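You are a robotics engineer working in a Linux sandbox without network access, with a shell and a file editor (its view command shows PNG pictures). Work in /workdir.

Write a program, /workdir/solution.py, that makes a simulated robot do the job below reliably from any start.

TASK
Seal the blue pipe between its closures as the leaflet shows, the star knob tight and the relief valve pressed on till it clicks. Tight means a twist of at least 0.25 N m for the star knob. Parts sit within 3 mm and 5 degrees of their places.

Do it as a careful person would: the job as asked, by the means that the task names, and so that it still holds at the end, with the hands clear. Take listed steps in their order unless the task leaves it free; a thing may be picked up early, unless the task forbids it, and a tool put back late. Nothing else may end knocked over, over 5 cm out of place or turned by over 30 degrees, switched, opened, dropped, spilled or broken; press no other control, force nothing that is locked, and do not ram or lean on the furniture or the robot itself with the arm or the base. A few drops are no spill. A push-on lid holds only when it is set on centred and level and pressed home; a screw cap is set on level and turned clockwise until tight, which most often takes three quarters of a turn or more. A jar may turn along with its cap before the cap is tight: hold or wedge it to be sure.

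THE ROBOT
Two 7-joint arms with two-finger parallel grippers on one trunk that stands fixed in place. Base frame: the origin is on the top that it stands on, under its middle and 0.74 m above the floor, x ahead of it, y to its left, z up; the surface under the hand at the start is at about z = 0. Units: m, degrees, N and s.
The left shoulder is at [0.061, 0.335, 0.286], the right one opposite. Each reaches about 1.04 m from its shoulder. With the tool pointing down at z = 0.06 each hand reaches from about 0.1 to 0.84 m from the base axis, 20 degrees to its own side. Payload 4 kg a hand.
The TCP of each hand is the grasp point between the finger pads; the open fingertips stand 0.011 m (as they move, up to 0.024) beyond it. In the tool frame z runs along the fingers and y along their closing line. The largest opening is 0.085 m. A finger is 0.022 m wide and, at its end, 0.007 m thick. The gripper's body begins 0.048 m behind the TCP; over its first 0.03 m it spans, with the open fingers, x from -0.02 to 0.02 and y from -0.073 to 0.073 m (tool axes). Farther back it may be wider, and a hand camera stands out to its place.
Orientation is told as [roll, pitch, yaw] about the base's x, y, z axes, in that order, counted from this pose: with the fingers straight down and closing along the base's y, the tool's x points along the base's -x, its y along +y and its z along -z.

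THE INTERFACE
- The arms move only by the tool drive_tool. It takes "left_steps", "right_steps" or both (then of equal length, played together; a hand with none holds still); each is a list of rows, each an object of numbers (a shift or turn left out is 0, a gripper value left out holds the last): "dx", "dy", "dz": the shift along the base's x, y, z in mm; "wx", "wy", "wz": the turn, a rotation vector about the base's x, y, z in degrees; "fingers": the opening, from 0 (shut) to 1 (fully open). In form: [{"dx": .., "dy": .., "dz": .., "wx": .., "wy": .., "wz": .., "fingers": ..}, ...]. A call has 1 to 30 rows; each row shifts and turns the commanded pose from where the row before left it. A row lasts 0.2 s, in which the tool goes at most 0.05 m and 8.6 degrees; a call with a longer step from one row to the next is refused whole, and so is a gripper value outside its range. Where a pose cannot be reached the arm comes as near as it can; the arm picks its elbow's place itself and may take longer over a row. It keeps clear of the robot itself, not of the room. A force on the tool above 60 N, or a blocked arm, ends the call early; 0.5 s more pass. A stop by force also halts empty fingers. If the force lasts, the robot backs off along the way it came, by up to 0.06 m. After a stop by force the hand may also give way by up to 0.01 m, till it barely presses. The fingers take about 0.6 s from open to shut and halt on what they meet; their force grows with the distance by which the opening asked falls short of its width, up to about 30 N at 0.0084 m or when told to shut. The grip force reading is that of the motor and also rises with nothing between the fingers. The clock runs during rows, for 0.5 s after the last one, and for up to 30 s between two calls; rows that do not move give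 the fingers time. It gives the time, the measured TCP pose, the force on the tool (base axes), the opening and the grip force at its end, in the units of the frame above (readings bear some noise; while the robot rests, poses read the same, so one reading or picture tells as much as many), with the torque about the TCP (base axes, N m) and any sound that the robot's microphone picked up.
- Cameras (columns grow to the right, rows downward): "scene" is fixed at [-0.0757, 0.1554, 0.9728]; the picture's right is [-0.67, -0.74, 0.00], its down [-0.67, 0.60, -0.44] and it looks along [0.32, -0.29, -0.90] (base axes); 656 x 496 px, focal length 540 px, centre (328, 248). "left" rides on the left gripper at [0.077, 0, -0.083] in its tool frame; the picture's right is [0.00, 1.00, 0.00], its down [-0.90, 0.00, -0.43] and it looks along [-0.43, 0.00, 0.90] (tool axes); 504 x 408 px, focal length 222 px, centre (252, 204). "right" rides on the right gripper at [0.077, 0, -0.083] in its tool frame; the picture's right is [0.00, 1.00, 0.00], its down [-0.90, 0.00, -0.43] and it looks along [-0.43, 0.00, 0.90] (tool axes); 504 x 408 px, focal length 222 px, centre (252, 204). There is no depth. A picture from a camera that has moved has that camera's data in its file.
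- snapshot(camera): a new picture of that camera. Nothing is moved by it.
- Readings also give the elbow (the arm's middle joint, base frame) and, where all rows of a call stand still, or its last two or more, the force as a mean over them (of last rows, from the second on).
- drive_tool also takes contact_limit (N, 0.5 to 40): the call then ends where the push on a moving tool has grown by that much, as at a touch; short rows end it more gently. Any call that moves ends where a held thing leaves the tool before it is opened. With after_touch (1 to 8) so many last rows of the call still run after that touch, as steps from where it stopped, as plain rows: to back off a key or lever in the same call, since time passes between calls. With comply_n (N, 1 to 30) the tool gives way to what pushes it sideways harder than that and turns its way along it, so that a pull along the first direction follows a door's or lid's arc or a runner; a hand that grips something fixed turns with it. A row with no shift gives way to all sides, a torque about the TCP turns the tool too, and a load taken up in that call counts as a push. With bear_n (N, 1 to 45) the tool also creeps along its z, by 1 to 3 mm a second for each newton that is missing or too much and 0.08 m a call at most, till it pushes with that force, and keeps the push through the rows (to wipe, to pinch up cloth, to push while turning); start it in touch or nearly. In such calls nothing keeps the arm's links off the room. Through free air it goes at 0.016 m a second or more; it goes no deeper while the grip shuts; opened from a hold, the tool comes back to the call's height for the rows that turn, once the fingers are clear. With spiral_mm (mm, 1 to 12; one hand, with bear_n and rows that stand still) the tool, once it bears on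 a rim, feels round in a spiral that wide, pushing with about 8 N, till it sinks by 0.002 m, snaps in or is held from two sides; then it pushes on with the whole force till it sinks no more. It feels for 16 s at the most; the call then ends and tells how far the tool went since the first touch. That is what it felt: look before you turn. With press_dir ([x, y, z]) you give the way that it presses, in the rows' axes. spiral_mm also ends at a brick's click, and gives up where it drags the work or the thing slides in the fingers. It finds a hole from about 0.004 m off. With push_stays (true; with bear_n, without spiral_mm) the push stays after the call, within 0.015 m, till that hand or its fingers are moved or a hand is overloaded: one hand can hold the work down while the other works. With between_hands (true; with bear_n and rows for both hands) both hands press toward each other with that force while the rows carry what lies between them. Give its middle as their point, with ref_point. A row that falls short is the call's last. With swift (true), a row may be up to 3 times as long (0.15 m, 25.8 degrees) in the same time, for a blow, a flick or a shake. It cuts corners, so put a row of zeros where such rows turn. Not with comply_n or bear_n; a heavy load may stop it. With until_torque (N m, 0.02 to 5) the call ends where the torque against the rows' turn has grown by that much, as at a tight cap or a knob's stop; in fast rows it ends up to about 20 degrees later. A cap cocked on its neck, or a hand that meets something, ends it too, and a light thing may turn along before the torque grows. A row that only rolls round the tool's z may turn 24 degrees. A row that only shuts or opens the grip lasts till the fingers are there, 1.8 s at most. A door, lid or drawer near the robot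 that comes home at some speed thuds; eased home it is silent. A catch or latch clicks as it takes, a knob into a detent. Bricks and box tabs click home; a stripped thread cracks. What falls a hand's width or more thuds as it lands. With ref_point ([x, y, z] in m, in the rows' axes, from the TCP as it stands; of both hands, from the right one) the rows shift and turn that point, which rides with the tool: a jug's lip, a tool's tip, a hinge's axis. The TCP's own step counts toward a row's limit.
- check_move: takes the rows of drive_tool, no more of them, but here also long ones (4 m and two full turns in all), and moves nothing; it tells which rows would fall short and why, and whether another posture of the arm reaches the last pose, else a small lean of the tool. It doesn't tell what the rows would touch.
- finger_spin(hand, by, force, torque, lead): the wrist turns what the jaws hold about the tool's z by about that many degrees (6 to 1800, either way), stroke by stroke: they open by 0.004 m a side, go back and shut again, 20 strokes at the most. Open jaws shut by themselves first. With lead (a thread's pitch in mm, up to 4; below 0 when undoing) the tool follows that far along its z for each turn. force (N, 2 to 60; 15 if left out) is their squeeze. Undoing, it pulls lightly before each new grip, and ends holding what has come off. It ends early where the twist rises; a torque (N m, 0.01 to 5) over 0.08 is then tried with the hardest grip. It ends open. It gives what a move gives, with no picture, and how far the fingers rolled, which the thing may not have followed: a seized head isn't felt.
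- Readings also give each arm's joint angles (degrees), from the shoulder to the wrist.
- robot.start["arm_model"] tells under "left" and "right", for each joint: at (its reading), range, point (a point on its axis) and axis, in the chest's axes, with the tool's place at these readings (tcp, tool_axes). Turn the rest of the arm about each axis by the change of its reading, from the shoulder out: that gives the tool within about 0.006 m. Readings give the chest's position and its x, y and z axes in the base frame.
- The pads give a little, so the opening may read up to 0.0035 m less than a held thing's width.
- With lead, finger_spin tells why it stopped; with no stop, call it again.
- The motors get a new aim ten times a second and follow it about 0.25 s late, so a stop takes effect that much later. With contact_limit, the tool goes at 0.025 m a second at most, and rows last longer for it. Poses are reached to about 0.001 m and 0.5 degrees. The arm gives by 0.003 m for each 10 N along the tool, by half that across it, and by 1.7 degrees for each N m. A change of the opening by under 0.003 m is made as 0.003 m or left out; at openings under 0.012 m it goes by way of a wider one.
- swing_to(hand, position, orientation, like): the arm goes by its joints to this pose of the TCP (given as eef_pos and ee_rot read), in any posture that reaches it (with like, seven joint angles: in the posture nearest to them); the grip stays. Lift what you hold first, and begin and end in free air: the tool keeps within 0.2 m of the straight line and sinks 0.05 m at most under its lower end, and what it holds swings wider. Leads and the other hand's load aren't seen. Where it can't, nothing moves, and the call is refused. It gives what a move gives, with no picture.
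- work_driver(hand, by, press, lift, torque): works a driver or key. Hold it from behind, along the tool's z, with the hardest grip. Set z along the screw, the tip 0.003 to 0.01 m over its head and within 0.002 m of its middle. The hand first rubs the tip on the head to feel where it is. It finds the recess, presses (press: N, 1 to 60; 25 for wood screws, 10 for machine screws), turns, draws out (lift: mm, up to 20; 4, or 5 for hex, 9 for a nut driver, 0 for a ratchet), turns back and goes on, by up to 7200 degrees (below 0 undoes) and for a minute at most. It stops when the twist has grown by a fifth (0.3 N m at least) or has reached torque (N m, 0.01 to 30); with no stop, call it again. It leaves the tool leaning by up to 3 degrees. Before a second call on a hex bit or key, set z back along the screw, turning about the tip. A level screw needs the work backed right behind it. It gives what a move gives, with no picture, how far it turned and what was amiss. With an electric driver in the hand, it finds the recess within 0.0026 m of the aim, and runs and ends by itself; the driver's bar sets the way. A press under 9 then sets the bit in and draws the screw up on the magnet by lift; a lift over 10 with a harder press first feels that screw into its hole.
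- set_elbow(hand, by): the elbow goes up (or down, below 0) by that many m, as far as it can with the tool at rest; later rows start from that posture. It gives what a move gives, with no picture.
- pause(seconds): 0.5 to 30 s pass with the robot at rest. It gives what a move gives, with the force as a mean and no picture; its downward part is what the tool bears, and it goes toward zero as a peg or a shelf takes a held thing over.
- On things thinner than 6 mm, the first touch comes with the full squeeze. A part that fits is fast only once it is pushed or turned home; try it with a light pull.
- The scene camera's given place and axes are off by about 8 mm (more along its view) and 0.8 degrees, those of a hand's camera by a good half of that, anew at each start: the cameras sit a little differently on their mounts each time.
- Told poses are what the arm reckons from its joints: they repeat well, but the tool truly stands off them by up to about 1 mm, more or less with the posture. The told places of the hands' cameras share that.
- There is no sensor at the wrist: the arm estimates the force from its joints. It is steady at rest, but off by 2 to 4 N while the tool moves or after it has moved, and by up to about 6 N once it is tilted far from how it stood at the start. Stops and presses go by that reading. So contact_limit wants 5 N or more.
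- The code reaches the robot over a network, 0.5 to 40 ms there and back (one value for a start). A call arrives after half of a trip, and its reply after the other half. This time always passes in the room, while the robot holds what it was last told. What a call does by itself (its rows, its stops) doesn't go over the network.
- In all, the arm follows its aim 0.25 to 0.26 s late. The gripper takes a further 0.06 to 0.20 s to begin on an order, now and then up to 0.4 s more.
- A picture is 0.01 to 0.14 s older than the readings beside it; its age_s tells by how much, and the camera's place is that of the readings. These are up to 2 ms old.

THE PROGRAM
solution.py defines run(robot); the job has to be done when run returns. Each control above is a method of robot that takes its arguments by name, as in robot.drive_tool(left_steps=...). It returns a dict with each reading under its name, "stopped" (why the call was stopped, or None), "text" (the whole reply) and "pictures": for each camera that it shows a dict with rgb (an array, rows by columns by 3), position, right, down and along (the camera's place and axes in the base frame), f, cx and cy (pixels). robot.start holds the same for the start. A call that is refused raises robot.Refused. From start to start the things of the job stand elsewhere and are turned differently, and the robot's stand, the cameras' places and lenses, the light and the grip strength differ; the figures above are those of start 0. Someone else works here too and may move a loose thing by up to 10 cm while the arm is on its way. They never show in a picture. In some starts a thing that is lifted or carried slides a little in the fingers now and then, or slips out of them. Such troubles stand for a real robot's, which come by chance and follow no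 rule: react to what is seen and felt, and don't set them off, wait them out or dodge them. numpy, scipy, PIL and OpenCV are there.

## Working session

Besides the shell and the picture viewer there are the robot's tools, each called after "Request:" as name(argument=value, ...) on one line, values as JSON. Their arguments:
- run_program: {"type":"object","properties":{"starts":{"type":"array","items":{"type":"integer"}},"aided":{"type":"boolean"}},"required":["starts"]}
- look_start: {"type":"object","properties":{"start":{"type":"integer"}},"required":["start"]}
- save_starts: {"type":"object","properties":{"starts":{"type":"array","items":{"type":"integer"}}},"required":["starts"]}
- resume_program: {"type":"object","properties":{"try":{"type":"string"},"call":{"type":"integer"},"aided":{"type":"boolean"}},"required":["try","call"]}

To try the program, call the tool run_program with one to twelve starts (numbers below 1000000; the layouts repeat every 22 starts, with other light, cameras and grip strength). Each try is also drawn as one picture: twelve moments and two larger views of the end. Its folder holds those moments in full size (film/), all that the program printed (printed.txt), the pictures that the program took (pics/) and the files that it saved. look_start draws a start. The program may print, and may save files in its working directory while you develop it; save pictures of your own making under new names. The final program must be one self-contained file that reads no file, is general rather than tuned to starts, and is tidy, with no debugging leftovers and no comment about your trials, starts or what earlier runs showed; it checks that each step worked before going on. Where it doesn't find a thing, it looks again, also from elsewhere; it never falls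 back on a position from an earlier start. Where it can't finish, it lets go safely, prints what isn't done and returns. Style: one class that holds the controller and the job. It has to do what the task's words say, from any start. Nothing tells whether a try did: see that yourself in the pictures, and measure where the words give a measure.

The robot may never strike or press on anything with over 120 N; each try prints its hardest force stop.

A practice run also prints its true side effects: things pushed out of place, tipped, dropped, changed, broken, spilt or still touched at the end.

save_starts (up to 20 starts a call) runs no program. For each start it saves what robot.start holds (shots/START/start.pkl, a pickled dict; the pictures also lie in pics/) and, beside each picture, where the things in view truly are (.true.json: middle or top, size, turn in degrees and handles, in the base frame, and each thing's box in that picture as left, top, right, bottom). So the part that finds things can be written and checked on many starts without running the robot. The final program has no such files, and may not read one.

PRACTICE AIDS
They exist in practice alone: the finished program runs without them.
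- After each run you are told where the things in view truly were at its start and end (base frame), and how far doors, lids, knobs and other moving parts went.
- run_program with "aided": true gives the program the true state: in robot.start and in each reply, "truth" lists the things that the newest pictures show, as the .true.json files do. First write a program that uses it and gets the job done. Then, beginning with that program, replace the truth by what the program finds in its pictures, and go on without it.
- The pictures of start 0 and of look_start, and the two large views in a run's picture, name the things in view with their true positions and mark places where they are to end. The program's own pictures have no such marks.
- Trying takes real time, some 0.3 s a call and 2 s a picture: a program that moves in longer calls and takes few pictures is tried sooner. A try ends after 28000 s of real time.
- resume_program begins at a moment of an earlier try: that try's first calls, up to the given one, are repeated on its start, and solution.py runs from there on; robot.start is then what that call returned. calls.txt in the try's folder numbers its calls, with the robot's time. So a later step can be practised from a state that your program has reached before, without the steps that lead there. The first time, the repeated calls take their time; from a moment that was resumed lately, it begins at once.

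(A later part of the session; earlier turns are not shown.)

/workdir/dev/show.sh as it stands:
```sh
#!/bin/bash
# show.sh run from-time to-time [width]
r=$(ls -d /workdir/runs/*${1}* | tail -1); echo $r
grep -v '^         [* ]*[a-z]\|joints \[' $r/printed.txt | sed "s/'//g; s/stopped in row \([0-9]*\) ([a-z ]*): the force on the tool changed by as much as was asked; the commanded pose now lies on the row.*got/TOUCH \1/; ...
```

```bash
cd /workdir; for s in 18 10; do echo == $s; grep -h "Setback\|SEAT\|ADOPT\|STEP\|FLIP\|heard\|PLAN" runs/025_start$s/printed.txt | cut -c1-170; done
```

```text
== 18
FLIP lower seal 7.3
  PLAN lower seal [ 198.3 -430.8    8. ] right cost 1.53 pick 0.28 drop 0.28 tilt 38 slant 38 [-25.1  49.   33.9 124.2 -31.   58.5  25.3]
FLIP top closure 85.5
  PLAN top closure [ 338.  -582.1   10. ] right cost 0.43 pick 0.16 drop 0.16 tilt 0 slant 0 [ -42.4   36.6   -0.   120.1    0.    23.3 -107.6]
Setback: the top closure is not where it was
FLIP star knob 104.3
  PLAN star knob [ 487.6 -485.7   11.5] right cost 0.26 pick 0.07 drop 0.07 tilt 0 slant 0 [-20.2  41.3  -0.  104.4   0.   34.3 -19.1]
Setback: it found no way there; nothing moved
FLIP relief valve 153.8
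  PLAN relief valve [ 548.3 -587.9   20. ] right cost 0.38 pick 0.06 drop 0.06 tilt 0 slant 0 [-45.   53.1 -31.8  81.7  31.3  54.1  20. ]
Setback: there is no free way for the left arm
STEP lower seal 201.9
  PLAN upper seal [ 401.9 -543.6    8. ] right cost 0.31 pick 0.10 drop 0.10 tilt 0 slant 0 [-57.3  44.4 -37.1 113.6  44.3  37.1 -99.1]
  PLAN upper seal [ 370.7 -233.     8. ] left cost 0.62 pick 0.25 drop 0.25 tilt 0 slant 0 [ 61.   60.7  -0.   57.9   0.   61.4 119. ]
Setback: it found no way there; nothing moved
STEP lower seal 233.6
Setback: the right hand cannot put the seal down there
STEP lower seal 251.7
  PLAN upper seal [ 370.7 -233.     8. ] left cost 0.73 pick 0.30 drop 0.30 tilt 0 slant 0 [61.  60.7 -0.  57.9  0.  61.4 -1. ]
  PLAN upper seal [234.5 -11.    8. ] left cost 0.66 pick 0.21 drop 0.21 tilt 0 slant 0 [  62.7   36.2   -0.   118.5    0.    25.3 -107.7]
  PLAN lower seal [233.3 -25.1   8. ] right cost 2.36 pick 0.48 drop 0.72 tilt 38 slant 38 [  4.1  50.8 -33.1 123.8 -28.1  24.6 -47. ]
      SEAT lower seal foot 21.0 (rest 20.0, home 20.0) q0.65 s1.00 [-0.8  0. ] tilt 4 
STEP filler core 387.6
  PLAN filler core [ 176.  -253.7   65. ] left cost 1.66 pick 0.08 drop 0.33 tilt 30 slant 30 [ 65.8  37.8  -0.   96.1 -43.9  35.7 -91.8]
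      SEAT filler core foot 20.0 (rest 20.0, home 20.0) q0.69 s1.00 [-0.2 -0. ] tilt 0 
STEP pipe 437.1
  PLAN pipe [ 161.9 -107.8   60. ] right cost 1.23 pick 0.16 drop 0.38 tilt 15 slant 15 [ 16.6  29.8 -53.6 125.1  18.7  50.1 -52.6]
      SEAT pipe foot 27.4 (rest 28.0, home 28.0) q0.65 s1.00 [ 0.6 -0.5] tilt 2 
STEP upper seal 483.7
  PLAN upper seal [ 370.7 -233.4    8. ] right cost 0.96 pick 0.15 drop 0.29 tilt 15 slant 15 [ 13.7  38.6   0.  115.   -5.4  41.1  -9.2]
      SEAT upper seal foot 139.1 (rest 140.0, home 140.0) q0.54 s1.00 [-0.2  0.4] tilt 1  e[-0.6 -0.4 -0.9]
STEP top closure 514.7
  PLAN top closure [ 413.7 -628.3   10. ] right cost 0.70 pick 0.05 drop 0.35 tilt 0 slant 0 [-40.3  42.8  -0.  103.    0.   34.2  10.3]
      SEAT top closure foot 151.9 (rest 152.0, home 152.0) q0.78 s1.00 [ 0.4 -0. ] tilt 0  e[ 0.1  0.2 -0.1]
STEP star knob 547.1
  PLAN star knob [ 273.7 -180.7   11.5] right cost 1.50 pick 1.11 drop 0.21 tilt 0 slant 0 [ 34.6  29.5  -0.  140.7   0.    9.8  19.5]
      SEAT star knob foot 179.7 (rest 179.0, home 172.0) q0.87 s1.00 [ 0.  -0.1] tilt 0  e[-0.   0.3  0.2]
      SEAT star knob foot 172.4 (rest 179.0, home 172.0) q0.71 s1.00 [ 0.2 -0.1] tilt 0  e[0.6 0.4 0.9]
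STEP relief valve 799.1
  PLAN relief valve [ 455.9 -278.5   20. ] right cost 1.15 pick 0.10 drop 0.51 tilt 15 slant 15 [ -2.6  38.8   0.  107.9 -18.7  43.  -42.7]
      SEAT relief valve foot 34.4 (rest 33.5, home 28.0) q0.60 s1.00 [-0.1 -0.4] tilt 0  e[ 1.  -0.6  0.4]
    843.4 r drive 1x{'dy': 0.03, 'dz': -2.0}  -> [ 400.7 -398.9   94.4] [0.0, -14.6, 149.9] F [2.3, 1.3, 16.1] w 0.0 25.9 ['heard: snap']
      SEAT relief valve foot 28.0 (rest 33.5, home 28.0) q0.65 s1.00 [-0.  -0.2] tilt 0  e[ 0.3 -0.1  0. ]
== 10
FLIP lower seal 6.9
  PLAN lower seal [ 121.9 -257.2    8. ] left cost 2.29 pick 0.64 drop 0.64 tilt 38 slant 38 [ 46.8  56.7 -30.5  96.9 -31.8  21.2 -78.2]
FLIP top closure 83.3
  PLAN top closure [ 399.7 -545.1   10. ] right cost 0.42 pick 0.09 drop 0.09 tilt 0 slant 0 [-57.3  45.1 -36.6 114.   45.6  36.2 -84.8]
FLIP star knob 162.9
  PLAN star knob [ 475.2 -301.7   11.5] right cost 0.29 pick 0.09 drop 0.09 tilt 0 slant 0 [   3.7   38.4   -0.   112.1    0.    29.5 -115.7]
   LOOK 21 left 0.2s noplate [(0.84, 0.1)] | HELD q[0.58, 0.69, 0.68, 0.65, 0.76, 0.51, 0.73] s0.77 d[ 0.  -0.1  2. ] r[-0.1 -0.8 -0. ] e[-0.3  0.6 -2. ] ADOPT now e[-0.3
FLIP relief valve 231.2
  PLAN relief valve [ 382.9 -394.8   20. ] right cost 0.73 pick 0.10 drop 0.10 tilt 15 slant 15 [-43.8  43.  -38.1 114.2  23.6  45.4 127.2]
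STEP lower seal 304.8
  PLAN upper seal [139.9 -63.2   8. ] left cost 0.80 pick 0.16 drop 0.16 tilt 15 slant 15 [ 73.   43.6   0.  101.5  -9.3  48.6 -20.9]
  PLAN upper seal [ 295.9 -475.6    8. ] right cost 0.84 pick 0.16 drop 0.16 tilt 15 slant 15 [-58.3  43.1 -38.1 122.5  35.7  43.4 -35.9]
  PLAN lower seal [ 317.7 -180.5    8. ] right cost 2.12 pick 0.44 drop 0.61 tilt 38 slant 38 [-21.   52.1 -32.4 115.5  -5.3  43.  -46.4]
      SEAT lower seal foot 21.9 (rest 20.0, home 20.0) q0.75 s1.00 [-0.2  0.3] tilt 4  e[ 0.1  0.2 -0.1] T4
STEP filler core 422.0
  PLAN filler core [280.4 -89.8  65. ] left cost 1.15 pick 0.06 drop 0.49 tilt 15 slant 15 [ 62.5  25.5  -0.1 112.9   1.6  26.7  -3.9]
      SEAT filler core foot 20.7 (rest 20.0, home 20.0) q0.67 s1.00 [-0.1  0.3] tilt 0  e[ 0.5 -0.8  0.7]
STEP pipe 462.1
  PLAN pipe [  46.1 -167.8   60. ] left cost 1.07 pick 0.06 drop 0.36 tilt 15 slant 15 [  83.9   31.3   -0.   103.7  -19.5   37.1 -114.1]
   LOOK 59 left 0.4s plate q0.77 s0.67 u3.7 [ 274.4 -294.3] yaw6.5 e[ 0.4 -0.3 -0.5] | HELD q[0.71, 0.81, 0.66, 0.66, 0.86, 0.85, 0.86] s0.83 d[-0.2 -0.6  0.9] r[ 0.7 -0.
      SEAT pipe foot 27.0 (rest 28.0, home 28.0) q0.72 s1.00 [0.2 0.8] tilt 2  e[-0.1 -0.1 -1. ]
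STEP upper seal 512.1
  PLAN upper seal [ 295.2 -474.7    8. ] right cost 1.22 pick 0.18 drop 0.46 tilt 15 slant 15 [-31.4  35.8   0.  123.7   0.6  35.5   0.9]
      SEAT upper seal foot 139.2 (rest 140.0, home 140.0) q0.60 s1.00 [-0.1  0.5] tilt 1  e[-0.4 -0.6 -0.8]
STEP top closure 546.7
  PLAN top closure [ 198.2 -168.1   10. ] left cost 0.74 pick 0.11 drop 0.38 tilt 0 slant 0 [  74.3   47.3   -0.    91.4    0.    41.3 -134.3]
      SEAT top closure foot 155.5 (rest 152.0, home 152.0) q0.72 s1.00 [-0.3 -0.2] tilt 0  e[ 0.3 -0.4 -0.5]
STEP star knob 578.6
  PLAN star knob [236.6  36.6  11.5] right cost 1.07 pick 0.11 drop 0.51 tilt 0 slant 0 [ 64.1  37.7  -0.  113.9   0.   28.4  67.7]
   LOOK 87 right 0.2s plate q0.77 s0.26 u13.5 [ 276.1 -296.3] yaw5.5 e[ 2.1 -2.3 -0.5] | HELD q[0.54, 0.67, 0.67, 0.53, 0.72, 0.72, 0.71] s0.81 d[-1.4 -0.   2.2] r[0.1 0.
Setback: the star knob does not go into its place
STEP star knob 640.6
   LOOK 98 right 0.2s plate q0.80 s0.81 u1.9 [ 274.5 -294.8] yaw6.8 e[ 0.5 -0.8 -0.5] | HELD q[0.51, 0.56, 0.56, 0.24, 0.69, 0.69, 0.64] s0.89 d[-2.1 -0.   3.6] r[0.3 6.6
Setback: the star knob is not on its post
STEP star knob 653.3
Setback: there is no free way for the left arm
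STEP star knob 682.9
  PLAN star knob [-251.6  724.    11.5] none None
  PLAN star knob [-251.6  724.    11.5] none None
  PLAN star knob [-251.6  724.    11.5] none None
  PLAN star knob [-251.6  724.    11.5] none None
  PLAN star knob [-251.6  724.    11.5] none None
  PLAN star knob [-251.6  724.    11.5] none None
  PLAN star knob [-251.6  724.    11.5] none None
  PLAN star knob [-251.6  724.    11.5] none None
  PLAN star knob [-251.6  724.    11.5] none None
  PLAN star knob [-251.6  724.    11.5] none None
Setback: no hand can take the star knob
STEP star knob 822.7
Setback: there is no free way for the left arm
STEP star knob 880.1
Setback: there is no free way for the left arm
STEP star knob 993.1
Setback: there is no free way for the left arm
STEP star knob 993.1
Setback: there is no free way for the left arm
```

View /workdir/runs/025_start10/film.png

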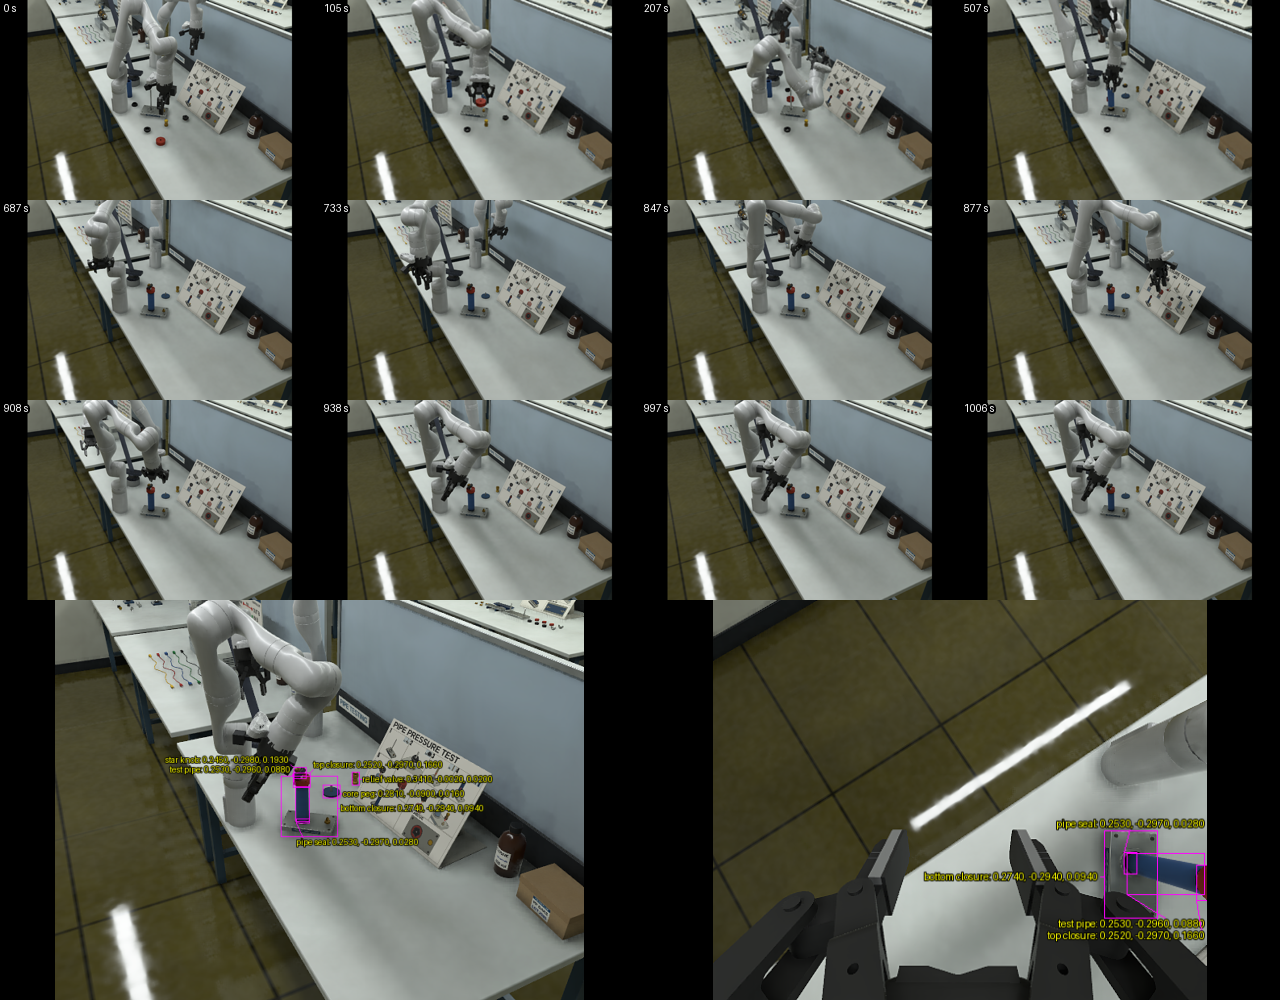

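```bash
cd /workdir; grep -h "LOOK\|STEP\|FLIP\|^         [*a-z]" runs/025_start10/printed.txt | awk '/FLIP top/{p=1} p' | cut -c1-420 | sed -n '1,60p'
```

```text
FLIP top closure 83.3
   LOOK 9 right 0.7s plate q0.78 s0.86 u3.6 [ 274.4 -295.4] yaw7.1 e[ 0.4 -1.4 -0.5]
         pipe[  46. -167.] p0 q0.95 l0.15 u1.9 | *closure[ 400. -545.] p0 q0.93 l0.15 u1.5 e[ 0.5  0.  -0. ] | *seal[ 295. -475.] p180 q0.93 l0.15 u1.9 e[ 0.1 -0.5 -0. ] | *knob[ 474. -302.] p0 q0.91 l0.15 u2.7 e[-0.6 -0.1 -0.5] | *valve[ 383. -394.] p0 q0.89 l0.15 u2.1 e[ 0.6  0.  -0. ] | seal[139. -62.] p180 q0.84 l0.15 u0.9 | *peg[282. -90.] p0 q0.78 l0.15 u1.6 | core[282. -90.] p0 q0.76 l0.15 u2.4 | pipe[-573.   
   LOOK 10 right 0.7s plate q0.70 s0.47 u7.2 [ 274.4 -296.1] yaw7.4 e[ 0.4 -2.1 -0.5]
         pipe[  46. -167.] p0 q0.95 l0.15 u1.9 | *seal[ 295. -476.] p180 q0.92 l0.15 u1.8 e[ 0.3 -0.8 -0. ] | *valve[ 383. -395.] p0 q0.91 l0.15 u2.1 e[ 0.7 -0.6 -0. ] | *knob[ 474. -302.] p0 q0.91 l0.15 u2.7 e[-0.6 -0.1 -0.5] | seal[139. -62.] p180 q0.84 l0.15 u0.9 | peg[282. -90.] p0 q0.78 l0.15 u1.6 | *closure[ 400. -545.] p0 q0.77 l0.15 u1.2 e[ 0.7 -0.1 -0. ] | core[282. -90.] p0 q0.76 l0.15 u2.4 | pipe[-573.   7
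   LOOK 11 right 0.2s noplate [(0.0, 0.0)]
         pipe[  46. -167.] p0 q0.95 l0.15 u1.9 | seal[ 295. -476.] p180 q0.92 l0.15 u1.8 | *valve[ 383. -395.] p0 q0.91 l0.15 u2.1 e[ 0.7 -0.6 -0. ] | knob[ 474. -302.] p0 q0.91 l0.15 u2.7 | seal[139. -62.] p180 q0.84 l0.15 u0.9 | peg[282. -90.] p0 q0.78 l0.15 u1.6 | core[282. -90.] p0 q0.76 l0.15 u2.4 | *closure[ 399. -544.] p0 q0.67 l0.15 u1.0 e[0.5 0.5 0. ] | pipe[-573.   77.] p0 q0.62 l0.15 u119.8
   LOOK 12 right 0.2s noplate [(0.0, 0.0)]
         pipe[  46. -167.] p0 q0.95 l0.15 u1.9 | seal[ 295. -476.] p180 q0.92 l0.15 u1.8 | valve[ 383. -395.] p0 q0.91 l0.15 u2.1 | knob[ 474. -302.] p0 q0.91 l0.15 u2.7 | seal[139. -62.] p180 q0.84 l0.15 u0.9 | peg[282. -90.] p0 q0.78 l0.15 u1.6 | core[282. -90.] p0 q0.76 l0.15 u2.4 | *closure[ 400. -544.] p0 q0.73 l0.15 u0.9 e[0.9 0.8 0. ] | pipe[-573.   77.] p0 q0.62 l0.15 u119.8
   LOOK 13 right 0.3s plate q0.88 s0.32 u9.6 [ 274.5 -295.1] yaw7.0 e[ 0.5 -1.1 -0.5] | HELD q[0.66, 0.67, 0.67, 0.67, 0.68, 0.66, 0.66] s0.77 d[-0.1 -0.  -0.1] r[ 0. -0.  0.] e[ 0.3  0.3 -0.3] now e[ 0.2  0.3 -0.4]
   LOOK 14 left 0.4s plate q0.75 s0.88 u1.8 [ 275.1 -294.2] yaw6.7 e[ 1.1 -0.2 -0.5] | HELD q[0.63, 0.65, 0.65, 0.64, 0.65, 0.65, 0.65] s0.78 d[ 0.4 -0.   0.4] r[0.1 0.1 0. ] e[ 0.4 -0.4 -0.1] now e[ 0.4 -0.   0.3]
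   LOOK 15 left 0.2s noplate [(0.73, 0.07)]
         pipe[  46. -168.] p0 q0.94 l0.15 u1.7 | seal[ 295. -476.] p180 q0.92 l0.15 u1.8 | valve[ 383. -395.] p0 q0.91 l0.15 u2.1 | knob[ 475. -302.] p0 q0.91 l0.15 u2.5 | seal[139. -62.] p180 q0.84 l0.15 u0.9 | peg[282. -90.] p0 q0.78 l0.15 u1.6 | core[282. -90.] p0 q0.76 l0.15 u2.4 | *closure[ 199. -168.] p0 q0.70 l0.15 u0.9 e[ 0.6 -0.2 -0. ] | pipe[-573.   77.] p0 q0.62 l0.15 u119.8
FLIP star knob 162.9
   LOOK 16 right 0.6s plate q0.86 s0.85 u2.3 [ 274.9 -295. ] yaw6.9 e[ 0.9 -1.  -0.5]
         pipe[  46. -168.] p0 q0.94 l0.15 u1.7 | *knob[ 475. -302.] p0 q0.92 l0.15 u1.6 e[ 0.2  0.2 -0.5] | seal[ 295. -476.] p180 q0.92 l0.15 u1.8 | *core[281. -91.] p0 q0.89 l0.15 u2.9 e[-0.1 -0.9 -0. ] | *seal[139. -62.] p180 q0.84 l0.15 u0.9 e[ 0.1  0.7 -0. ] | *valve[ 383. -394.] p0 q0.83 l0.15 u1.5 e[ 0.8 -0.1 -0. ] | *peg[282. -90.] p0 q0.78 l0.15 u1.6 | *closure[ 199. -168.] p0 q0.70 l0.15 u0.9 e[ 0.6 -0.2 -0
   LOOK 17 right 0.4s plate q0.78 s0.47 u3.8 [ 274.6 -295.1] yaw6.8 e[ 0.6 -1.1 -0.5]
         pipe[  46. -168.] p0 q0.94 l0.15 u1.7 | *knob[ 475. -302.] p0 q0.93 l0.15 u1.2 e[ 0.2 -0.1 -0.5] | seal[ 295. -476.] p180 q0.92 l0.15 u1.8 | *core[281. -91.] p0 q0.89 l0.15 u2.9 e[-0.1 -0.9 -0. ] | seal[139. -62.] p180 q0.84 l0.15 u0.9 | *peg[282. -90.] p0 q0.78 l0.15 u1.6 | *valve[ 383. -394.] p0 q0.76 l0.15 u1.2 e[ 0.8 -0.5  0. ] | *closure[ 199. -168.] p0 q0.70 l0.15 u0.9 e[ 0.6 -0.2 -0. ] | pipe[-573.   
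   LOOK 18 right 0.3s plate q0.72 s0.33 u5.5 [ 274.7 -294.4] yaw6.9 e[ 0.7 -0.4 -0.5]
         pipe[  46. -168.] p0 q0.94 l0.15 u1.7 | *knob[ 475. -302.] p0 q0.92 l0.15 u1.0 e[ 0.3  0.1 -0.5] | seal[ 295. -476.] p180 q0.92 l0.15 u1.8 | core[281. -91.] p0 q0.89 l0.15 u2.9 | seal[139. -62.] p180 q0.84 l0.15 u0.9 | *peg[282. -90.] p0 q0.78 l0.15 u1.6 | valve[ 383. -394.] p0 q0.76 l0.15 u1.2 | closure[ 199. -168.] p0 q0.70 l0.15 u0.9 | pipe[-573.   77.] p0 q0.62 l0.15 u119.8
   LOOK 19 right 0.1s noplate [(0.27, 0.01)]
         pipe[  46. -168.] p0 q0.94 l0.15 u1.7 | seal[ 295. -476.] p180 q0.92 l0.15 u1.8 | *knob[ 475. -302.] p0 q0.88 l0.15 u0.9 e[ 0.4  0.4 -0.5] | core[281. -91.] p0 q0.89 l0.15 u2.9 | seal[139. -62.] p180 q0.84 l0.15 u0.9 | peg[282. -90.] p0 q0.78 l0.15 u1.6 | valve[ 383. -394.] p0 q0.76 l0.15 u1.2 | closure[ 199. -168.] p0 q0.70 l0.15 u0.9 | pipe[-573.   77.] p0 q0.62 l0.15 u119.8
   LOOK 20 right 0.3s plate q0.86 s0.87 u2.3 [ 275.2 -295.7] yaw6.9 e[ 1.2 -1.7 -0.5] | HELD q[0.8, 0.83, 0.82, 0.15, 0.83, 0.54, 0.77] s0.76 d[-0.1 -0.1 -0.1] r[-0. -0. -0.] e[ 0.3  0.2 -0. ] T1 now e[ 0.2  0.1 -0.1] T1
   LOOK 21 left 0.2s noplate [(0.84, 0.1)] | HELD q[0.58, 0.69, 0.68, 0.65, 0.76, 0.51, 0.73] s0.77 d[ 0.  -0.1  2. ] r[-0.1 -0.8 -0. ] e[-0.3  0.6 -2. ] ADOPT now e[-0.3  0.6 -2. ]
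   LOOK 22 left 0.5s noplate [(0.0, 0.0)]
         pipe[  46. -168.] p0 q0.94 l0.15 u1.7 | seal[ 295. -476.] p180 q0.92 l0.15 u1.8 | *seal[140. -63.] p180 q0.92 l0.15 u1.9 e[ 0.9 -0.2 -0. ] | valve[ 383. -395.] p0 q0.84 l0.15 u1.5 | closure[ 199. -169.] p0 q0.84 l0.15 u2.0 | *peg[281. -91.] p0 q0.78 l0.15 u1.6 | core[281. -91.] p0 q0.76 l0.15 u1.4 | *knob[236.  37.] p180 q0.67 l0.14 u0.9 e[ 0.4  0.3 -0.5] | pipe[-573.   77.] p0 q0.62 l0.15 u119.8
FLIP relief valve 231.2
   LOOK 23 right 0.5s plate q0.84 s0.94 u1.9 [ 275.2 -295.4] yaw6.8 e[ 1.2 -1.4 -0.5]
         pipe[  46. -168.] p0 q0.94 l0.15 u1.7 | *seal[ 296. -476.] p180 q0.93 l0.15 u1.8 e[ 0.8 -0.7 -0. ] | seal[140. -63.] p180 q0.92 l0.15 u1.9 | *valve[ 383. -394.] p0 q0.88 l0.15 u1.6 e[ 1.1 -0.5 -0. ] | *closure[ 199. -169.] p0 q0.84 l0.15 u2.0 e[ 1.3 -0.6 -0. ] | *peg[281. -91.] p0 q0.78 l0.15 u1.6 | core[281. -91.] p0 q0.76 l0.15 u1.4 | knob[236.  37.] p180 q0.67 l0.14 u0.9 | pipe[-573.   77.] p0 q0.62 l0.15
   LOOK 24 right 0.4s plate q0.81 s0.75 u1.9 [ 275.2 -295.5] yaw6.9 e[ 1.2 -1.5 -0.5]
         pipe[  46. -168.] p0 q0.94 l0.15 u1.7 | *seal[ 296. -476.] p180 q0.93 l0.15 u1.5 e[ 0.8 -0.9 -0. ] | seal[140. -63.] p180 q0.92 l0.15 u1.9 | *valve[ 383. -395.] p0 q0.89 l0.15 u1.3 e[ 1.3 -0.7 -0. ] | closure[ 199. -169.] p0 q0.84 l0.15 u2.0 | peg[281. -91.] p0 q0.78 l0.15 u1.6 | core[281. -91.] p0 q0.76 l0.15 u1.4 | knob[236.  37.] p180 q0.67 l0.14 u0.9 | pipe[-573.   77.] p0 q0.62 l0.15 u119.8
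   LOOK 25 right 0.2s plate q0.71 s0.46 u2.6 [ 275.3 -294.7] yaw6.8 e[ 1.3 -0.7 -0.5]
         pipe[  46. -168.] p0 q0.94 l0.15 u1.7 | seal[140. -63.] p180 q0.92 l0.15 u1.9 | *seal[ 296. -475.] p180 q0.91 l0.15 u1.3 e[ 1.1 -0.3 -0. ] | *valve[ 383. -394.] p0 q0.85 l0.15 u1.0 e[ 1.4 -0.3 -0. ] | closure[ 199. -169.] p0 q0.84 l0.15 u2.0 | peg[281. -91.] p0 q0.78 l0.15 u1.6 | core[281. -91.] p0 q0.76 l0.15 u1.4 | knob[236.  37.] p180 q0.67 l0.14 u0.9 | pipe[-573.   77.] p0 q0.62 l0.15 u119.8
   LOOK 26 right 0.2s plate q0.64 s0.35 u3.0 [ 274.5 -294.1] yaw6.7 e[ 0.5 -0.1 -0.5]
         pipe[  46. -168.] p0 q0.94 l0.15 u1.7 | seal[140. -63.] p180 q0.92 l0.15 u1.9 | *seal[ 296. -475.] p180 q0.87 l0.15 u1.3 e[ 0.8 -0.2 -0. ] | closure[ 199. -169.] p0 q0.84 l0.15 u2.0 | peg[281. -91.] p0 q0.78 l0.15 u1.6 | core[281. -91.] p0 q0.76 l0.15 u1.4 | knob[236.  37.] p180 q0.67 l0.14 u0.9 | *valve[ 383. -394.] p0 q0.64 l0.15 u0.8 e[ 1. -0.  0.] | pipe[-573.   77.] p0 q0.62 l0.15 u119.8
   LOOK 27 right 0.2s plate q0.85 s0.94 u1.9 [ 275.2 -295.5] yaw6.8 e[ 1.2 -1.5 -0.5] | HELD q[0.66, 0.66, 0.64, 0.62, 0.54, 0.46, 0.27] s0.77 d[-0.  -0.1 -0. ] r[ 0.1 -0.   0. ] e[ 0.  -0.3  0.1] now e[ 0.  -0.2  0.1]
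   LOOK 28 left 0.3s plate q0.74 s0.60 u4.4 [ 274.9 -294.7] yaw6.8 e[ 0.9 -0.7 -0.5] | HELD q[0.85, 0.85, 0.85, 0.84, 0.85, 0.86, 0.84] s0.71 d[-0.  0. -0.] r[-0.2  0.  -0. ] e[-0.3 -0.3  0.3] T179 now e[-0.3 -0.3  0.3] T179
   LOOK 29 left 0.7s noplate [(0.0, 0.0)]
         pipe[  46. -168.] p0 q0.94 l0.15 u1.7 | seal[140. -63.] p180 q0.92 l0.15 u1.9 | seal[ 296. -476.] p180 q0.92 l0.15 u1.8 | core[281. -91.] p0 q0.82 l0.15 u1.5 | closure[ 198. -169.] p0 q0.82 l0.15 u2.0 | *valve[341.  -3.] p180 q0.65 l0.15 u0.9 e[-0.2 -0.6  0. ] | *peg[281. -90.] p0 q0.57 l0.15 u1.0 | *knob[236.  37.] p180 q0.45 l0.03 u1.8 e[-0.1 -0.1 -0.5] | pipe[-573.   77.] p0 q0.62 l0.15 u119.8
STEP lower seal 304.8
   LOOK 30 left 0.6s noplate [(0.0, 0.0)]
         *pipe[  46. -168.] p0 q0.96 l0.15 u1.6 e[ 0.9  0.3 -0. ] | seal[ 296. -476.] p180 q0.92 l0.15 u1.8 | *knob[235.  33.] p0 q0.89 l0.06 u1.8 e[-1.  -4.2 -0.5] | *seal[140. -63.] p180 q0.87 l0.15 u1.5 e[ 0.7  0.1 -0. ] | core[281. -91.] p0 q0.82 l0.15 u1.5 | *closure[ 198. -169.] p0 q0.82 l0.15 u2.0 e[ 0.5 -0.7 -0. ] | *valve[341.  -3.] p180 q0.65 l0.15 u0.9 e[-0.2 -0.6  0. ] | *peg[281. -90.] p0 q0.57 l0.15 u1.
   LOOK 31 left 0.5s noplate [(0.0, 0.0)]
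         *pipe[  45. -168.] p0 q0.92 l0.15 u1.7 e[ 0.1 -0.1 -0. ] | seal[ 296. -476.] p180 q0.92 l0.15 u1.8 | *seal[139. -63.] p180 q0.87 l0.15 u1.2 e[ 0.5 -0.2 -0. ] | *knob[234.  31.] p0 q0.83 l0.15 u1.6 e[-1.6 -6.5 -0.5] | core[281. -91.] p0 q0.82 l0.15 u1.5 | *closure[ 198. -169.] p0 q0.82 l0.15 u2.0 e[ 0.5 -0.7 -0. ] | valve[341.  -3.] p180 q0.65 l0.15 u0.9 | *peg[281. -90.] p0 q0.57 l0.15 u1.0 | pipe[-573.   77
   LOOK 32 left 0.6s noplate [(0.0, 0.0)]
         *pipe[  45. -168.] p0 q0.92 l0.15 u1.7 e[ 0.1 -0.1 -0. ] | seal[ 296. -476.] p180 q0.92 l0.15 u1.8 | *seal[140. -63.] p180 q0.88 l0.15 u1.0 e[ 0.6  0.  -0. ] | core[281. -91.] p0 q0.82 l0.15 u1.5 | closure[ 198. -169.] p0 q0.82 l0.15 u2.0 | *knob[234.  27.] p0 q0.76 l0.15 u1.7 e[-2.3 -9.8 -0.5] | valve[341.  -3.] p180 q0.65 l0.15 u0.9 | peg[281. -90.] p0 q0.57 l0.15 u1.0 | pipe[-573.   77.] p0 q0.62 l0.15 u1
   LOOK 33 left 0.2s noplate [(0.0, 0.0)]
         pipe[  45. -168.] p0 q0.92 l0.15 u1.7 | seal[ 296. -476.] p180 q0.92 l0.15 u1.8 | *seal[140. -63.] p180 q0.85 l0.15 u1.2 e[ 0.9 -0.4 -0. ] | core[281. -91.] p0 q0.82 l0.15 u1.5 | closure[ 198. -169.] p0 q0.82 l0.15 u2.0 | knob[234.  27.] p0 q0.76 l0.15 u1.7 | valve[341.  -3.] p180 q0.65 l0.15 u0.9 | peg[281. -90.] p0 q0.57 l0.15 u1.0 | pipe[-573.   77.] p0 q0.62 l0.15 u119.8
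   LOOK 34 left 0.4s noplate [(0.0, 0.0)] | HELD q[0.84, 0.85, 0.85, 0.17, 0.84, 0.84, 0.85] s0.85 d[-0.1 -0.  -0.1] r[ 0.1  0.  -0. ] e[0.6 0.2 0.5] now e[0.6 0.1 0.4]
   LOOK 35 right 0.3s plate q0.92 s0.41 u4.9 [ 275.2 -294.7] yaw6.7 e[ 1.2 -0.7 -0.5] | HELD q[0.86, 0.89, 0.89, 0.89, 0.89, 0.89, 0.89] s0.74 d[-0.1 -0.1 -0.1] r[ 0.  -0.1  0. ] e[0.3 0.7 1.1] now e[0.4 0.8 1. ]
   LOOK 36 right 0.3s noplate [(0.8, 0.06)]
         pipe[  46. -168.] p0 q0.96 l0.15 u1.7 | seal[ 296. -476.] p180 q0.92 l0.15 u1.8 | knob[235.  33.] p0 q0.90 l0.15 u1.8 | *closure[ 200. -168.] p0 q0.86 l0.15 u1.8 e[ 1.7 -0.1 -0. ] | *seal[ 318. -180.] p0 q0.80 l0.15 u0.9 e[ 0.7  0.5 -0. ] | core[281. -91.] p0 q0.69 l0.15 u1.3 | valve[341.  -3.] p180 q0.65 l0.15 u0.9 | *peg[281. -90.] p0 q0.61 l0.15 u0.8 | pipe[-573.   77.] p0 q0.62 l0.15 u119.8
   LOOK 37 right 0.7s plate q0.79 s0.28 u5.4 [ 274.9 -294.4] yaw7.0 e[ 0.9 -0.4 -0.5]
         *pipe[  46. -168.] p0 q0.96 l0.15 u1.7 e[ 1.1  0.2 -0. ] | seal[ 296. -476.] p180 q0.92 l0.15 u1.8 | *core[281. -90.] p0 q0.82 l0.15 u1.9 e[-0.1 -0.  -0. ] | *seal[ 318. -180.] p0 q0.80 l0.15 u0.9 e[ 0.7  0.5 -0. ] | *peg[281. -90.] p0 q0.77 l0.15 u2.0 | *closure[ 199. -168.] p0 q0.76 l0.15 u2.0 e[ 1.4 -0.3 -0. ] | *knob[241.  29.] p0 q0.77 l0.15 u3.0 e[ 4.6 -7.7 -0.5] | *valve[341.  -3.] p180 q0.65 l0.15 u0
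   LOOK 38 right 0.4s noplate [(0.76, 0.21)]
         *pipe[  46. -168.] p0 q0.96 l0.15 u1.7 e[ 1.1  0.2 -0. ] | *seal[ 318. -181.] p0 q0.92 l0.15 u1.2 e[ 1.2  0.  -0. ] | seal[ 296. -476.] p180 q0.92 l0.15 u1.8 | *core[281. -90.] p0 q0.83 l0.15 u2.5 e[ 0.3 -0.4 -0. ] | *peg[281. -90.] p0 q0.75 l0.15 u2.0 | *closure[ 200. -169.] p0 q0.73 l0.15 u2.2 e[ 1.8 -0.6 -0. ] | *valve[341.  -3.] p180 q0.65 l0.15 u0.9 e[-0.2 -0.6  0. ] | *knob[244.  24.] p0 q0.58 l0.04 u3
   LOOK 39 right 0.3s noplate [(0.5, 0.21)]
         *pipe[  46. -168.] p0 q0.96 l0.15 u1.7 e[ 1.1  0.2 -0. ] | seal[ 296. -476.] p180 q0.92 l0.15 u1.8 | *seal[ 318. -181.] p0 q0.82 l0.15 u1.3 e[ 0.6  0.4 -0. ] | *core[281. -90.] p0 q0.83 l0.15 u2.5 e[ 0.3 -0.4 -0. ] | *peg[281. -90.] p0 q0.75 l0.15 u2.0 | *closure[ 200. -169.] p0 q0.73 l0.15 u2.2 e[ 1.8 -0.6 -0. ] | *valve[341.  -3.] p180 q0.65 l0.15 u0.9 e[-0.2 -0.6  0. ] | knob[244.  24.] p0 q0.58 l0.04 u3.
   LOOK 40 right 0.2s noplate [(0.53, 0.11)]
         pipe[  46. -168.] p0 q0.96 l0.15 u1.7 | seal[ 296. -476.] p180 q0.92 l0.15 u1.8 | *seal[ 318. -181.] p0 q0.82 l0.15 u1.3 e[ 0.6  0.4 -0. ] | *core[281. -90.] p0 q0.83 l0.15 u2.5 e[ 0.3 -0.4 -0. ] | *peg[281. -90.] p0 q0.75 l0.15 u2.0 | *closure[ 200. -169.] p0 q0.73 l0.15 u2.2 e[ 1.8 -0.6 -0. ] | *valve[341.  -3.] p180 q0.65 l0.15 u0.9 e[-0.2 -0.6  0. ] | knob[244.  24.] p0 q0.58 l0.04 u3.7 | *seal[  44. -16
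```

```bash
cd /workdir; dev/show.sh 025_start18 104 252 200 | grep -v LOOK
```

```text
/workdir/runs/025_start18
 104.3 r drive 12x{dz: 18.8} -> [ 343.5 -585.8 251.8] [-0.1, 0.0, 30.4] F [1.7, 1.2, -1.7] w 69.9 0.1 
FLIP star knob 104.3
 PLAN star knob [ 487.6 -485.7 11.5] right cost 0.26 pick 0.07 drop 0.07 tilt 0 slant 0 [-20.2 41.3 -0. 104.4 0. 34.3 -19.1]
 106.9 r drive 1x{fingers: 1.0} -> [ 343.5 -585.8 251.8] [0.0, 0.0, 30.4] F [1.7, 1.2, -1.5] w 84.8 0.0 
 112.1 r swing_to dev0 -> [ 487.4 -485.9 267.1] [0.3, 0.0, 140.7] F [2.0, -2.0, 0.3] w 84.8 0.0 
 114.3 r drive 4x{dx: 0.24, dy: 0.13, dz: -23.6, wx: 0.06, wy: -0.05, wz: -0.29} -> [ 488.3 -485.5 172.8] [-0.3, 0.1, 139.7] F [3.5, 0.2, 0.8] w 84.8 0.2 
 115.9 r drive 1x{fingers: 0.64} -> [ 488.4 -485.7 173.3] [-0.3, 0.1, 139.7] F [3.2, 0.0, 0.5] w 54.1 0.1 
 117.0 r drive 3x{dx: -0.18, dy: 0.22, dz: -26.86, wx: -0.05, wy: 0.09, wz: -0.05} -> [ 487.6 -485. 92.9] [-0.2, -0.2, 139.7] F [0.0, 1.2, 2.0] w 54.1 0.1 
 120.3 r drive 3x{dx: 0.13, dy: 0.03, dz: -20.06, wx: -0.09, wy: -0.01, wz: -0.05} {contact_limit: 12} -> [ 488. -485. 32.] [0.3, 0.0, 139.2] F [0.5, 1.0, 1.9] w 54.1 0.1 
 121.4 r drive 1x{dx: 0.13, dy: -0.19, dz: 0.71, wx: 0.23, wy: -0.2, wz: 0.34} -> [ 487.9 -484.9 33.1] [-0.2, -0.1, 139.7] F [0.8, 0.7, 1.4] w 54.1 0.2 
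 122.5 r drive 1x{fingers: 0.0} -> [ 488.3 -485.2 32.9] [-0.2, -0.1, 139.7] F [-0.3, 1.1, 1.6] w 36.9 36.0 
 125.8 r drive 13x{dz: 18.8} -> [ 488.2 -485.3 277.8] [-0.2, -0.1, 139.7] F [-0.8, 0.2, -0.4] w 36.9 36.1 
 126.9 l drive 1x{fingers: 0.64} -> [ 368.2 -234.2 256.4] [-0.3, 0.2, 45.2] F [0.3, -0.2, 0.8] w 54.1 0.1 
 131.9 l swing_to dev3 -> [ 320.1 -122.9 519.8] [-16.9, 5.3, 47.0] F [0.2, 1.3, -0.1] w 54.1 0.1 
 133.5 r swing_to dev0 -> [ 510.4 -347.3 290.4] [-11.4, -13.4, 156.2] F [-0.6, 0.9, 1.1] w 36.9 35.7 
 135.4 r swing_to dev0 -> [ 454. -266.9 294.4] [-53.0, -44.7, 173.9] F [0.2, -0.6, -0.3] w 36.9 35.6 
 136.8 r swing_to dev1 -> [ 454.6 -268.2 346.7] [-88.1, -47.7, -165.5] F [-0.2, 2.8, -1.6] w 36.9 35.3 
Setback: it found no way there; nothing moved
 137.7 l drive 1x{fingers: 0.68} -> [ 320.1 -123.4 518.9] [-16.8, 5.2, 47.0] F [-0.1, 2.2, -1.3] w 58.0 0.0 
 140.1 l swing_to dev1 -> [451.4 -63.4 658.3] [-35.9, 11.2, 59.6] F [1.0, 0.5, 0.1] w 58.0 0.1 
 145.2 r swing_to dev1 -> [ 273.3 -180.2 268.3] [0.1, 0.2, -90.1] F [-0.1, -1.2, -0.6] w 36.9 35.4 
 147.8 r drive 8x{dx: 0.03, dz: -26.3, wx: -0.02, wy: 0.01} -> [ 273.1 -180.2 57.3] [-0.2, 0.0, -90.1] F [1.9, -1.4, 2.3] w 36.9 35.7 
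 149.5 r drive 6x{dx: 0.08, dy: -0.01, dz: -4.23, wy: -0.03} {contact_limit: 6} -> [ 273.4 -180.4 32.6] [0.2, -0.2, -90.1] F [1.6, -0.5, -0.8] w 36.9 35.6 
 150.6 r drive 1x{fingers: 0.56} -> [ 273.4 -180.4 32.5] [0.2, -0.2, -90.1] F [1.6, -0.6, -0.5] w 48.1 0.1 
 153.8 r drive 12x{dz: 18.68} -> [ 273.2 -180. 256.1] [0.3, -0.1, -90.1] F [0.6, -0.5, -2.5] w 48.1 0.0 
FLIP relief valve 153.8
 PLAN relief valve [ 548.3 -587.9 20. ] right cost 0.38 pick 0.06 drop 0.06 tilt 0 slant 0 [-45. 53.1 -31.8 81.7 31.3 54.1 20. ]
 157.0 r drive 1x{fingers: 1.0} -> [ 273.6 -180.3 257.2] [0.2, -0.2, -90.1] F [1.6, -1.0, -1.6] w 85.3 0.0 
 159.2 r swing_to dev2 -> [ 476.5 -314.1 304.6] [-3.1, 6.7, -128.0] F [-1.7, 1.0, -0.5] w 85.3 0.1 
 161.3 r swing_to dev1 -> [ 548. -588.2 284.6] [-0.1, -0.1, -164.8] F [-0.3, 1.1, -1.0] w 85.3 0.1 
 163.2 r drive 4x{dx: 0.02, dy: 0.14, dz: -23.68, wx: -0.02, wy: -0.03, wz: -0.05} -> [ 548.3 -587.3 189.2] [0.0, -0.1, -165.2] F [0.0, -1.9, 2.8] w 85.3 0.2 
 165.0 r drive 1x{fingers: 0.46} -> [ 548.2 -587. 189.7] [0.0, 0.0, -165.2] F [0.4, -1.9, 2.4] w 39.5 0.0 
 166.1 r drive 3x{dx: -0.01, dy: -0.23, dz: -26.61, wz: 0.07} -> [ 548.6 -587.8 109.9] [-0.1, -0.1, -165.2] F [0.5, 1.6, 2.7] w 39.5 0.1 
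 169.2 r drive 3x{dx: -0.21, dy: 0.09, dz: -20.01, wx: -0.02, wy: -0.04, wz: 0.07} {contact_limit: 12} -> [ 548.1 -587.2 50.4] [0.1, 0.2, -164.8] F [0.2, 2.0, 1.7] w 39.5 0.1 
 170.5 r drive 1x{fingers: 0.0} -> [ 548.1 -587.5 50.4] [0.1, 0.3, -164.8] F [0.4, 1.9, 1.5] w 22.1 36.1 
 173.6 r drive 13x{dz: 18.51} -> [ 547.2 -587.9 290.7] [0.1, 0.3, -164.8] F [0.0, 0.3, -2.1] w 22.1 35.6 
 174.9 l drive 1x{fingers: 0.46} -> [451.3 -63.4 658.1] [-35.9, 11.2, 59.6] F [1.2, 0.8, 0.9] w 39.3 0.1 
 179.2 r swing_to dev0 -> [ 553.4 -472.2 287.3] [-16.8, 0.8, -165.4] F [0.4, -1.3, 0.4] w 22.1 35.6 
 180.5 r swing_to dev1 -> [ 536.7 -382.5 292.4] [-29.6, -2.4, -164.0] F [1.0, -0.3, 0.3] w 22.1 35.7 
 182.3 r swing_to dev1 -> [ 357.3 -235.7 287.1] [-54.8, -28.8, -146.2] F [1.9, 1.2, -2.6] w 22.1 35.9 
 184.4 r swing_to dev1 -> [ 131.5 -235.3 355.2] [-93.3, -56.5, -97.9] F [2.4, 2.0, -6.3] w 22.1 36.3 
Setback: there is no free way for the left arm
 187.7 l drive 1x{fingers: 0.68} -> [451.3 -63.4 658.1] [-35.9, 11.2, 59.6] F [1.1, 0.7, 0.7] w 58.0 0.1 
 190.2 r swing_to dev2 -> [ 214.5 -232.4 303.7] [-47.5, -41.7, -130.2] F [-2.3, 2.3, -0.5] w 22.1 36.1 
 191.5 r swing_to dev2 -> [ 337.4 -218.8 320.8] [-21.7, -17.9, -141.7] F [0.9, -0.6, -1.8] w 22.1 36.0 
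 193.4 r swing_to dev4 -> [ 454.9 -279.7 285.5] [0.1, 0.0, -150.0] F [2.7, 1.6, -1.2] w 22.1 35.5 
 196.1 r drive 8x{dx: 0.01, dy: 0.08, dz: -26.26, wx: 0.01, wy: 0.01} -> [ 455. -278.4 75. ] [0.1, -0.1, -150.0] F [0.3, 0.8, 0.4] w 22.1 36.3 
 197.8 r drive 6x{dx: -0.01, dy: -0.11, dz: -4.27, wx: 0.02, wy: -0.01} {contact_limit: 6} -> [ 455. -279.1 50.2] [-0.2, 0.3, -150.0] F [2.0, -2.6, 4.0] w 22.1 35.7 
 198.7 r drive 1x{fingers: 0.39} -> [ 454.8 -279.2 48.9] [-0.2, 0.2, -150.0] F [3.0, -1.7, 2.1] w 33.3 0.1 
 201.9 r drive 11x{dz: 19.08} -> [ 454.9 -279.2 259.7] [-0.2, 0.3, -150.1] F [0.8, 0.5, -0.3] w 33.3 0.0 
STEP lower seal 201.9
 PLAN upper seal [ 401.9 -543.6 8. ] right cost 0.31 pick 0.10 drop 0.10 tilt 0 slant 0 [-57.3 44.4 -37.1 113.6 44.3 37.1 -99.1]
 PLAN upper seal [ 370.7 -233. 8. ] left cost 0.62 pick 0.25 drop 0.25 tilt 0 slant 0 [ 61. 60.7 -0. 57.9 0. 61.4 119. ]
 207.9 r drive 1x{fingers: 1.0} -> [ 455. -279.2 259.2] [-0.2, 0.2, -150.0] F [0.8, 1.0, -0.4] w 85.3 0.1 
 212.6 r swing_to dev4 -> [ 402. -544. 266.4] [-0.2, -0.2, 90.0] F [1.8, 0.6, -0.6] w 85.3 0.1 
 214.3 r drive 4x{dx: -0.16, dy: 0.17, dz: -23.67, wx: -0.05, wy: 0.05} -> [ 400.8 -542.3 171.3] [0.3, 0.1, 90.0] F [1.7, -0.2, 1.3] w 85.3 0.0 
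 215.8 r drive 1x{fingers: 0.68} -> [ 400.9 -542.5 171.6] [0.3, 0.1, 90.0] F [1.7, -0.2, 1.1] w 58.5 0.0 
 216.9 r drive 3x{dx: 0.17, dy: -0.4, dz: -26.62, wx: 0.03, wy: -0.1} -> [ 401.6 -543.5 91.6] [0.0, 0.1, 89.9] F [1.1, -0.4, -0.3] w 58.5 0.1 
 220.1 r drive 2x{dx: -0.36, dy: 0.09, dz: -29.93, wx: 0.05, wz: 0.05} {contact_limit: 12} -> [ 400.7 -544. 31.9] [0.0, 0.2, 89.9] F [1.7, 1.4, -0.2] w 58.5 0.0 
 221.4 r drive 1x{fingers: 0.39} -> [ 401. -543.9 32.7] [0.0, 0.2, 89.9] F [1.7, 1.9, 1.2] w 34.3 3.6 
 224.5 r drive 13x{dz: 19.03} -> [ 400.8 -543.8 279.3] [-0.1, 0.2, 89.9] F [2.4, -0.1, -3.1] w 34.3 3.1 
 226.0 l drive 1x{fingers: 0.58} -> [451.3 -63.4 658. ] [-35.9, 11.2, 59.6] F [1.2, 0.4, 0.8] w 49.1 0.0 
 230.2 r swing_to dev4 -> [ 431.1 -416.8 277.1] [1.5, -18.7, 99.3] F [-0.5, -0.8, -0.4] w 34.3 3.5 
 232.6 r swing_to dev1 -> [ 314.1 -171.9 339.6] [1.4, -70.4, 130.9] F [-0.7, 1.3, -1.5] w 34.3 3.4 
Setback: it found no way there; nothing moved
 233.6 l drive 1x{fingers: 0.68} -> [451.3 -63.4 658. ] [-36.2, 11.1, 59.6] F [1.4, 0.6, -0.8] w 58.0 0.1 
STEP lower seal 233.6
Setback: the right hand cannot put the seal down there
 239.7 r swing_to dev3 -> [145.5 3.1 330.3] [1.1, -14.8, 126.3] F [0.0, 0.1, -0.1] w 34.3 2.5 
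 241.8 r swing_to dev1 -> [233.7 -11. 267.7] [0.1, 0.1, 149.8] F [1.4, 1.9, 1.5] w 34.3 3.1 
 244.6 r drive 8x{dx: 0.07, dy: -0.02, dz: -26.25, wx: 0.02} -> [234.5 -11.5 57.1] [0.1, 0.0, 150.1] F [2.3, -0.5, 1.2] w 34.3 2.7 
 245.3 r drive 1x{dx: -0.26, dy: 0.37, dz: 0.6, wx: 0.09, wy: -0.05, wz: -0.3} -> [234.5 -10.5 57.3] [-0.1, -0.1, 149.7] F [-0.1, -2.5, -0.7] w 34.3 3.0 
 247.4 r drive 6x{dx: -0.04, dy: -0.11, dz: -4.27, wx: -0.02, wy: -0.01, wz: 0.02} {contact_limit: 6} -> [234.7 -11.2 31.9] [-0.1, -0.1, 149.7] F [0.1, 1.4, 2.4] w 34.3 3.4 ["TOUCH 6"]
 248.6 r drive 1x{fingers: 0.61} -> [234.8 -11.2 31.8] [-0.1, -0.1, 149.7] F [-0.1, 1.4, 2.0] w 52.0 0.0 
 251.7 r drive 12x{dz: 18.69} -> [234.8 -11.5 256.7] [-0.2, 0.0, 149.7] F [2.3, 1.8, -1.9] w 52.0 0.0 
STEP lower seal 251.7
 PLAN upper seal [ 370.7 -233. 8. ] left cost 0.73 pick 0.30 drop 0.30 tilt 0 slant 0 [61. 60.7 -0. 57.9 0. 61.4 -1. ]
 PLAN upper seal [234.5 -11. 8. ] left cost 0.66 pick 0.21 drop 0.21 tilt 0 slant 0 [ 62.7 36.2 -0. 118.5 0. 25.3 -107.7]
```

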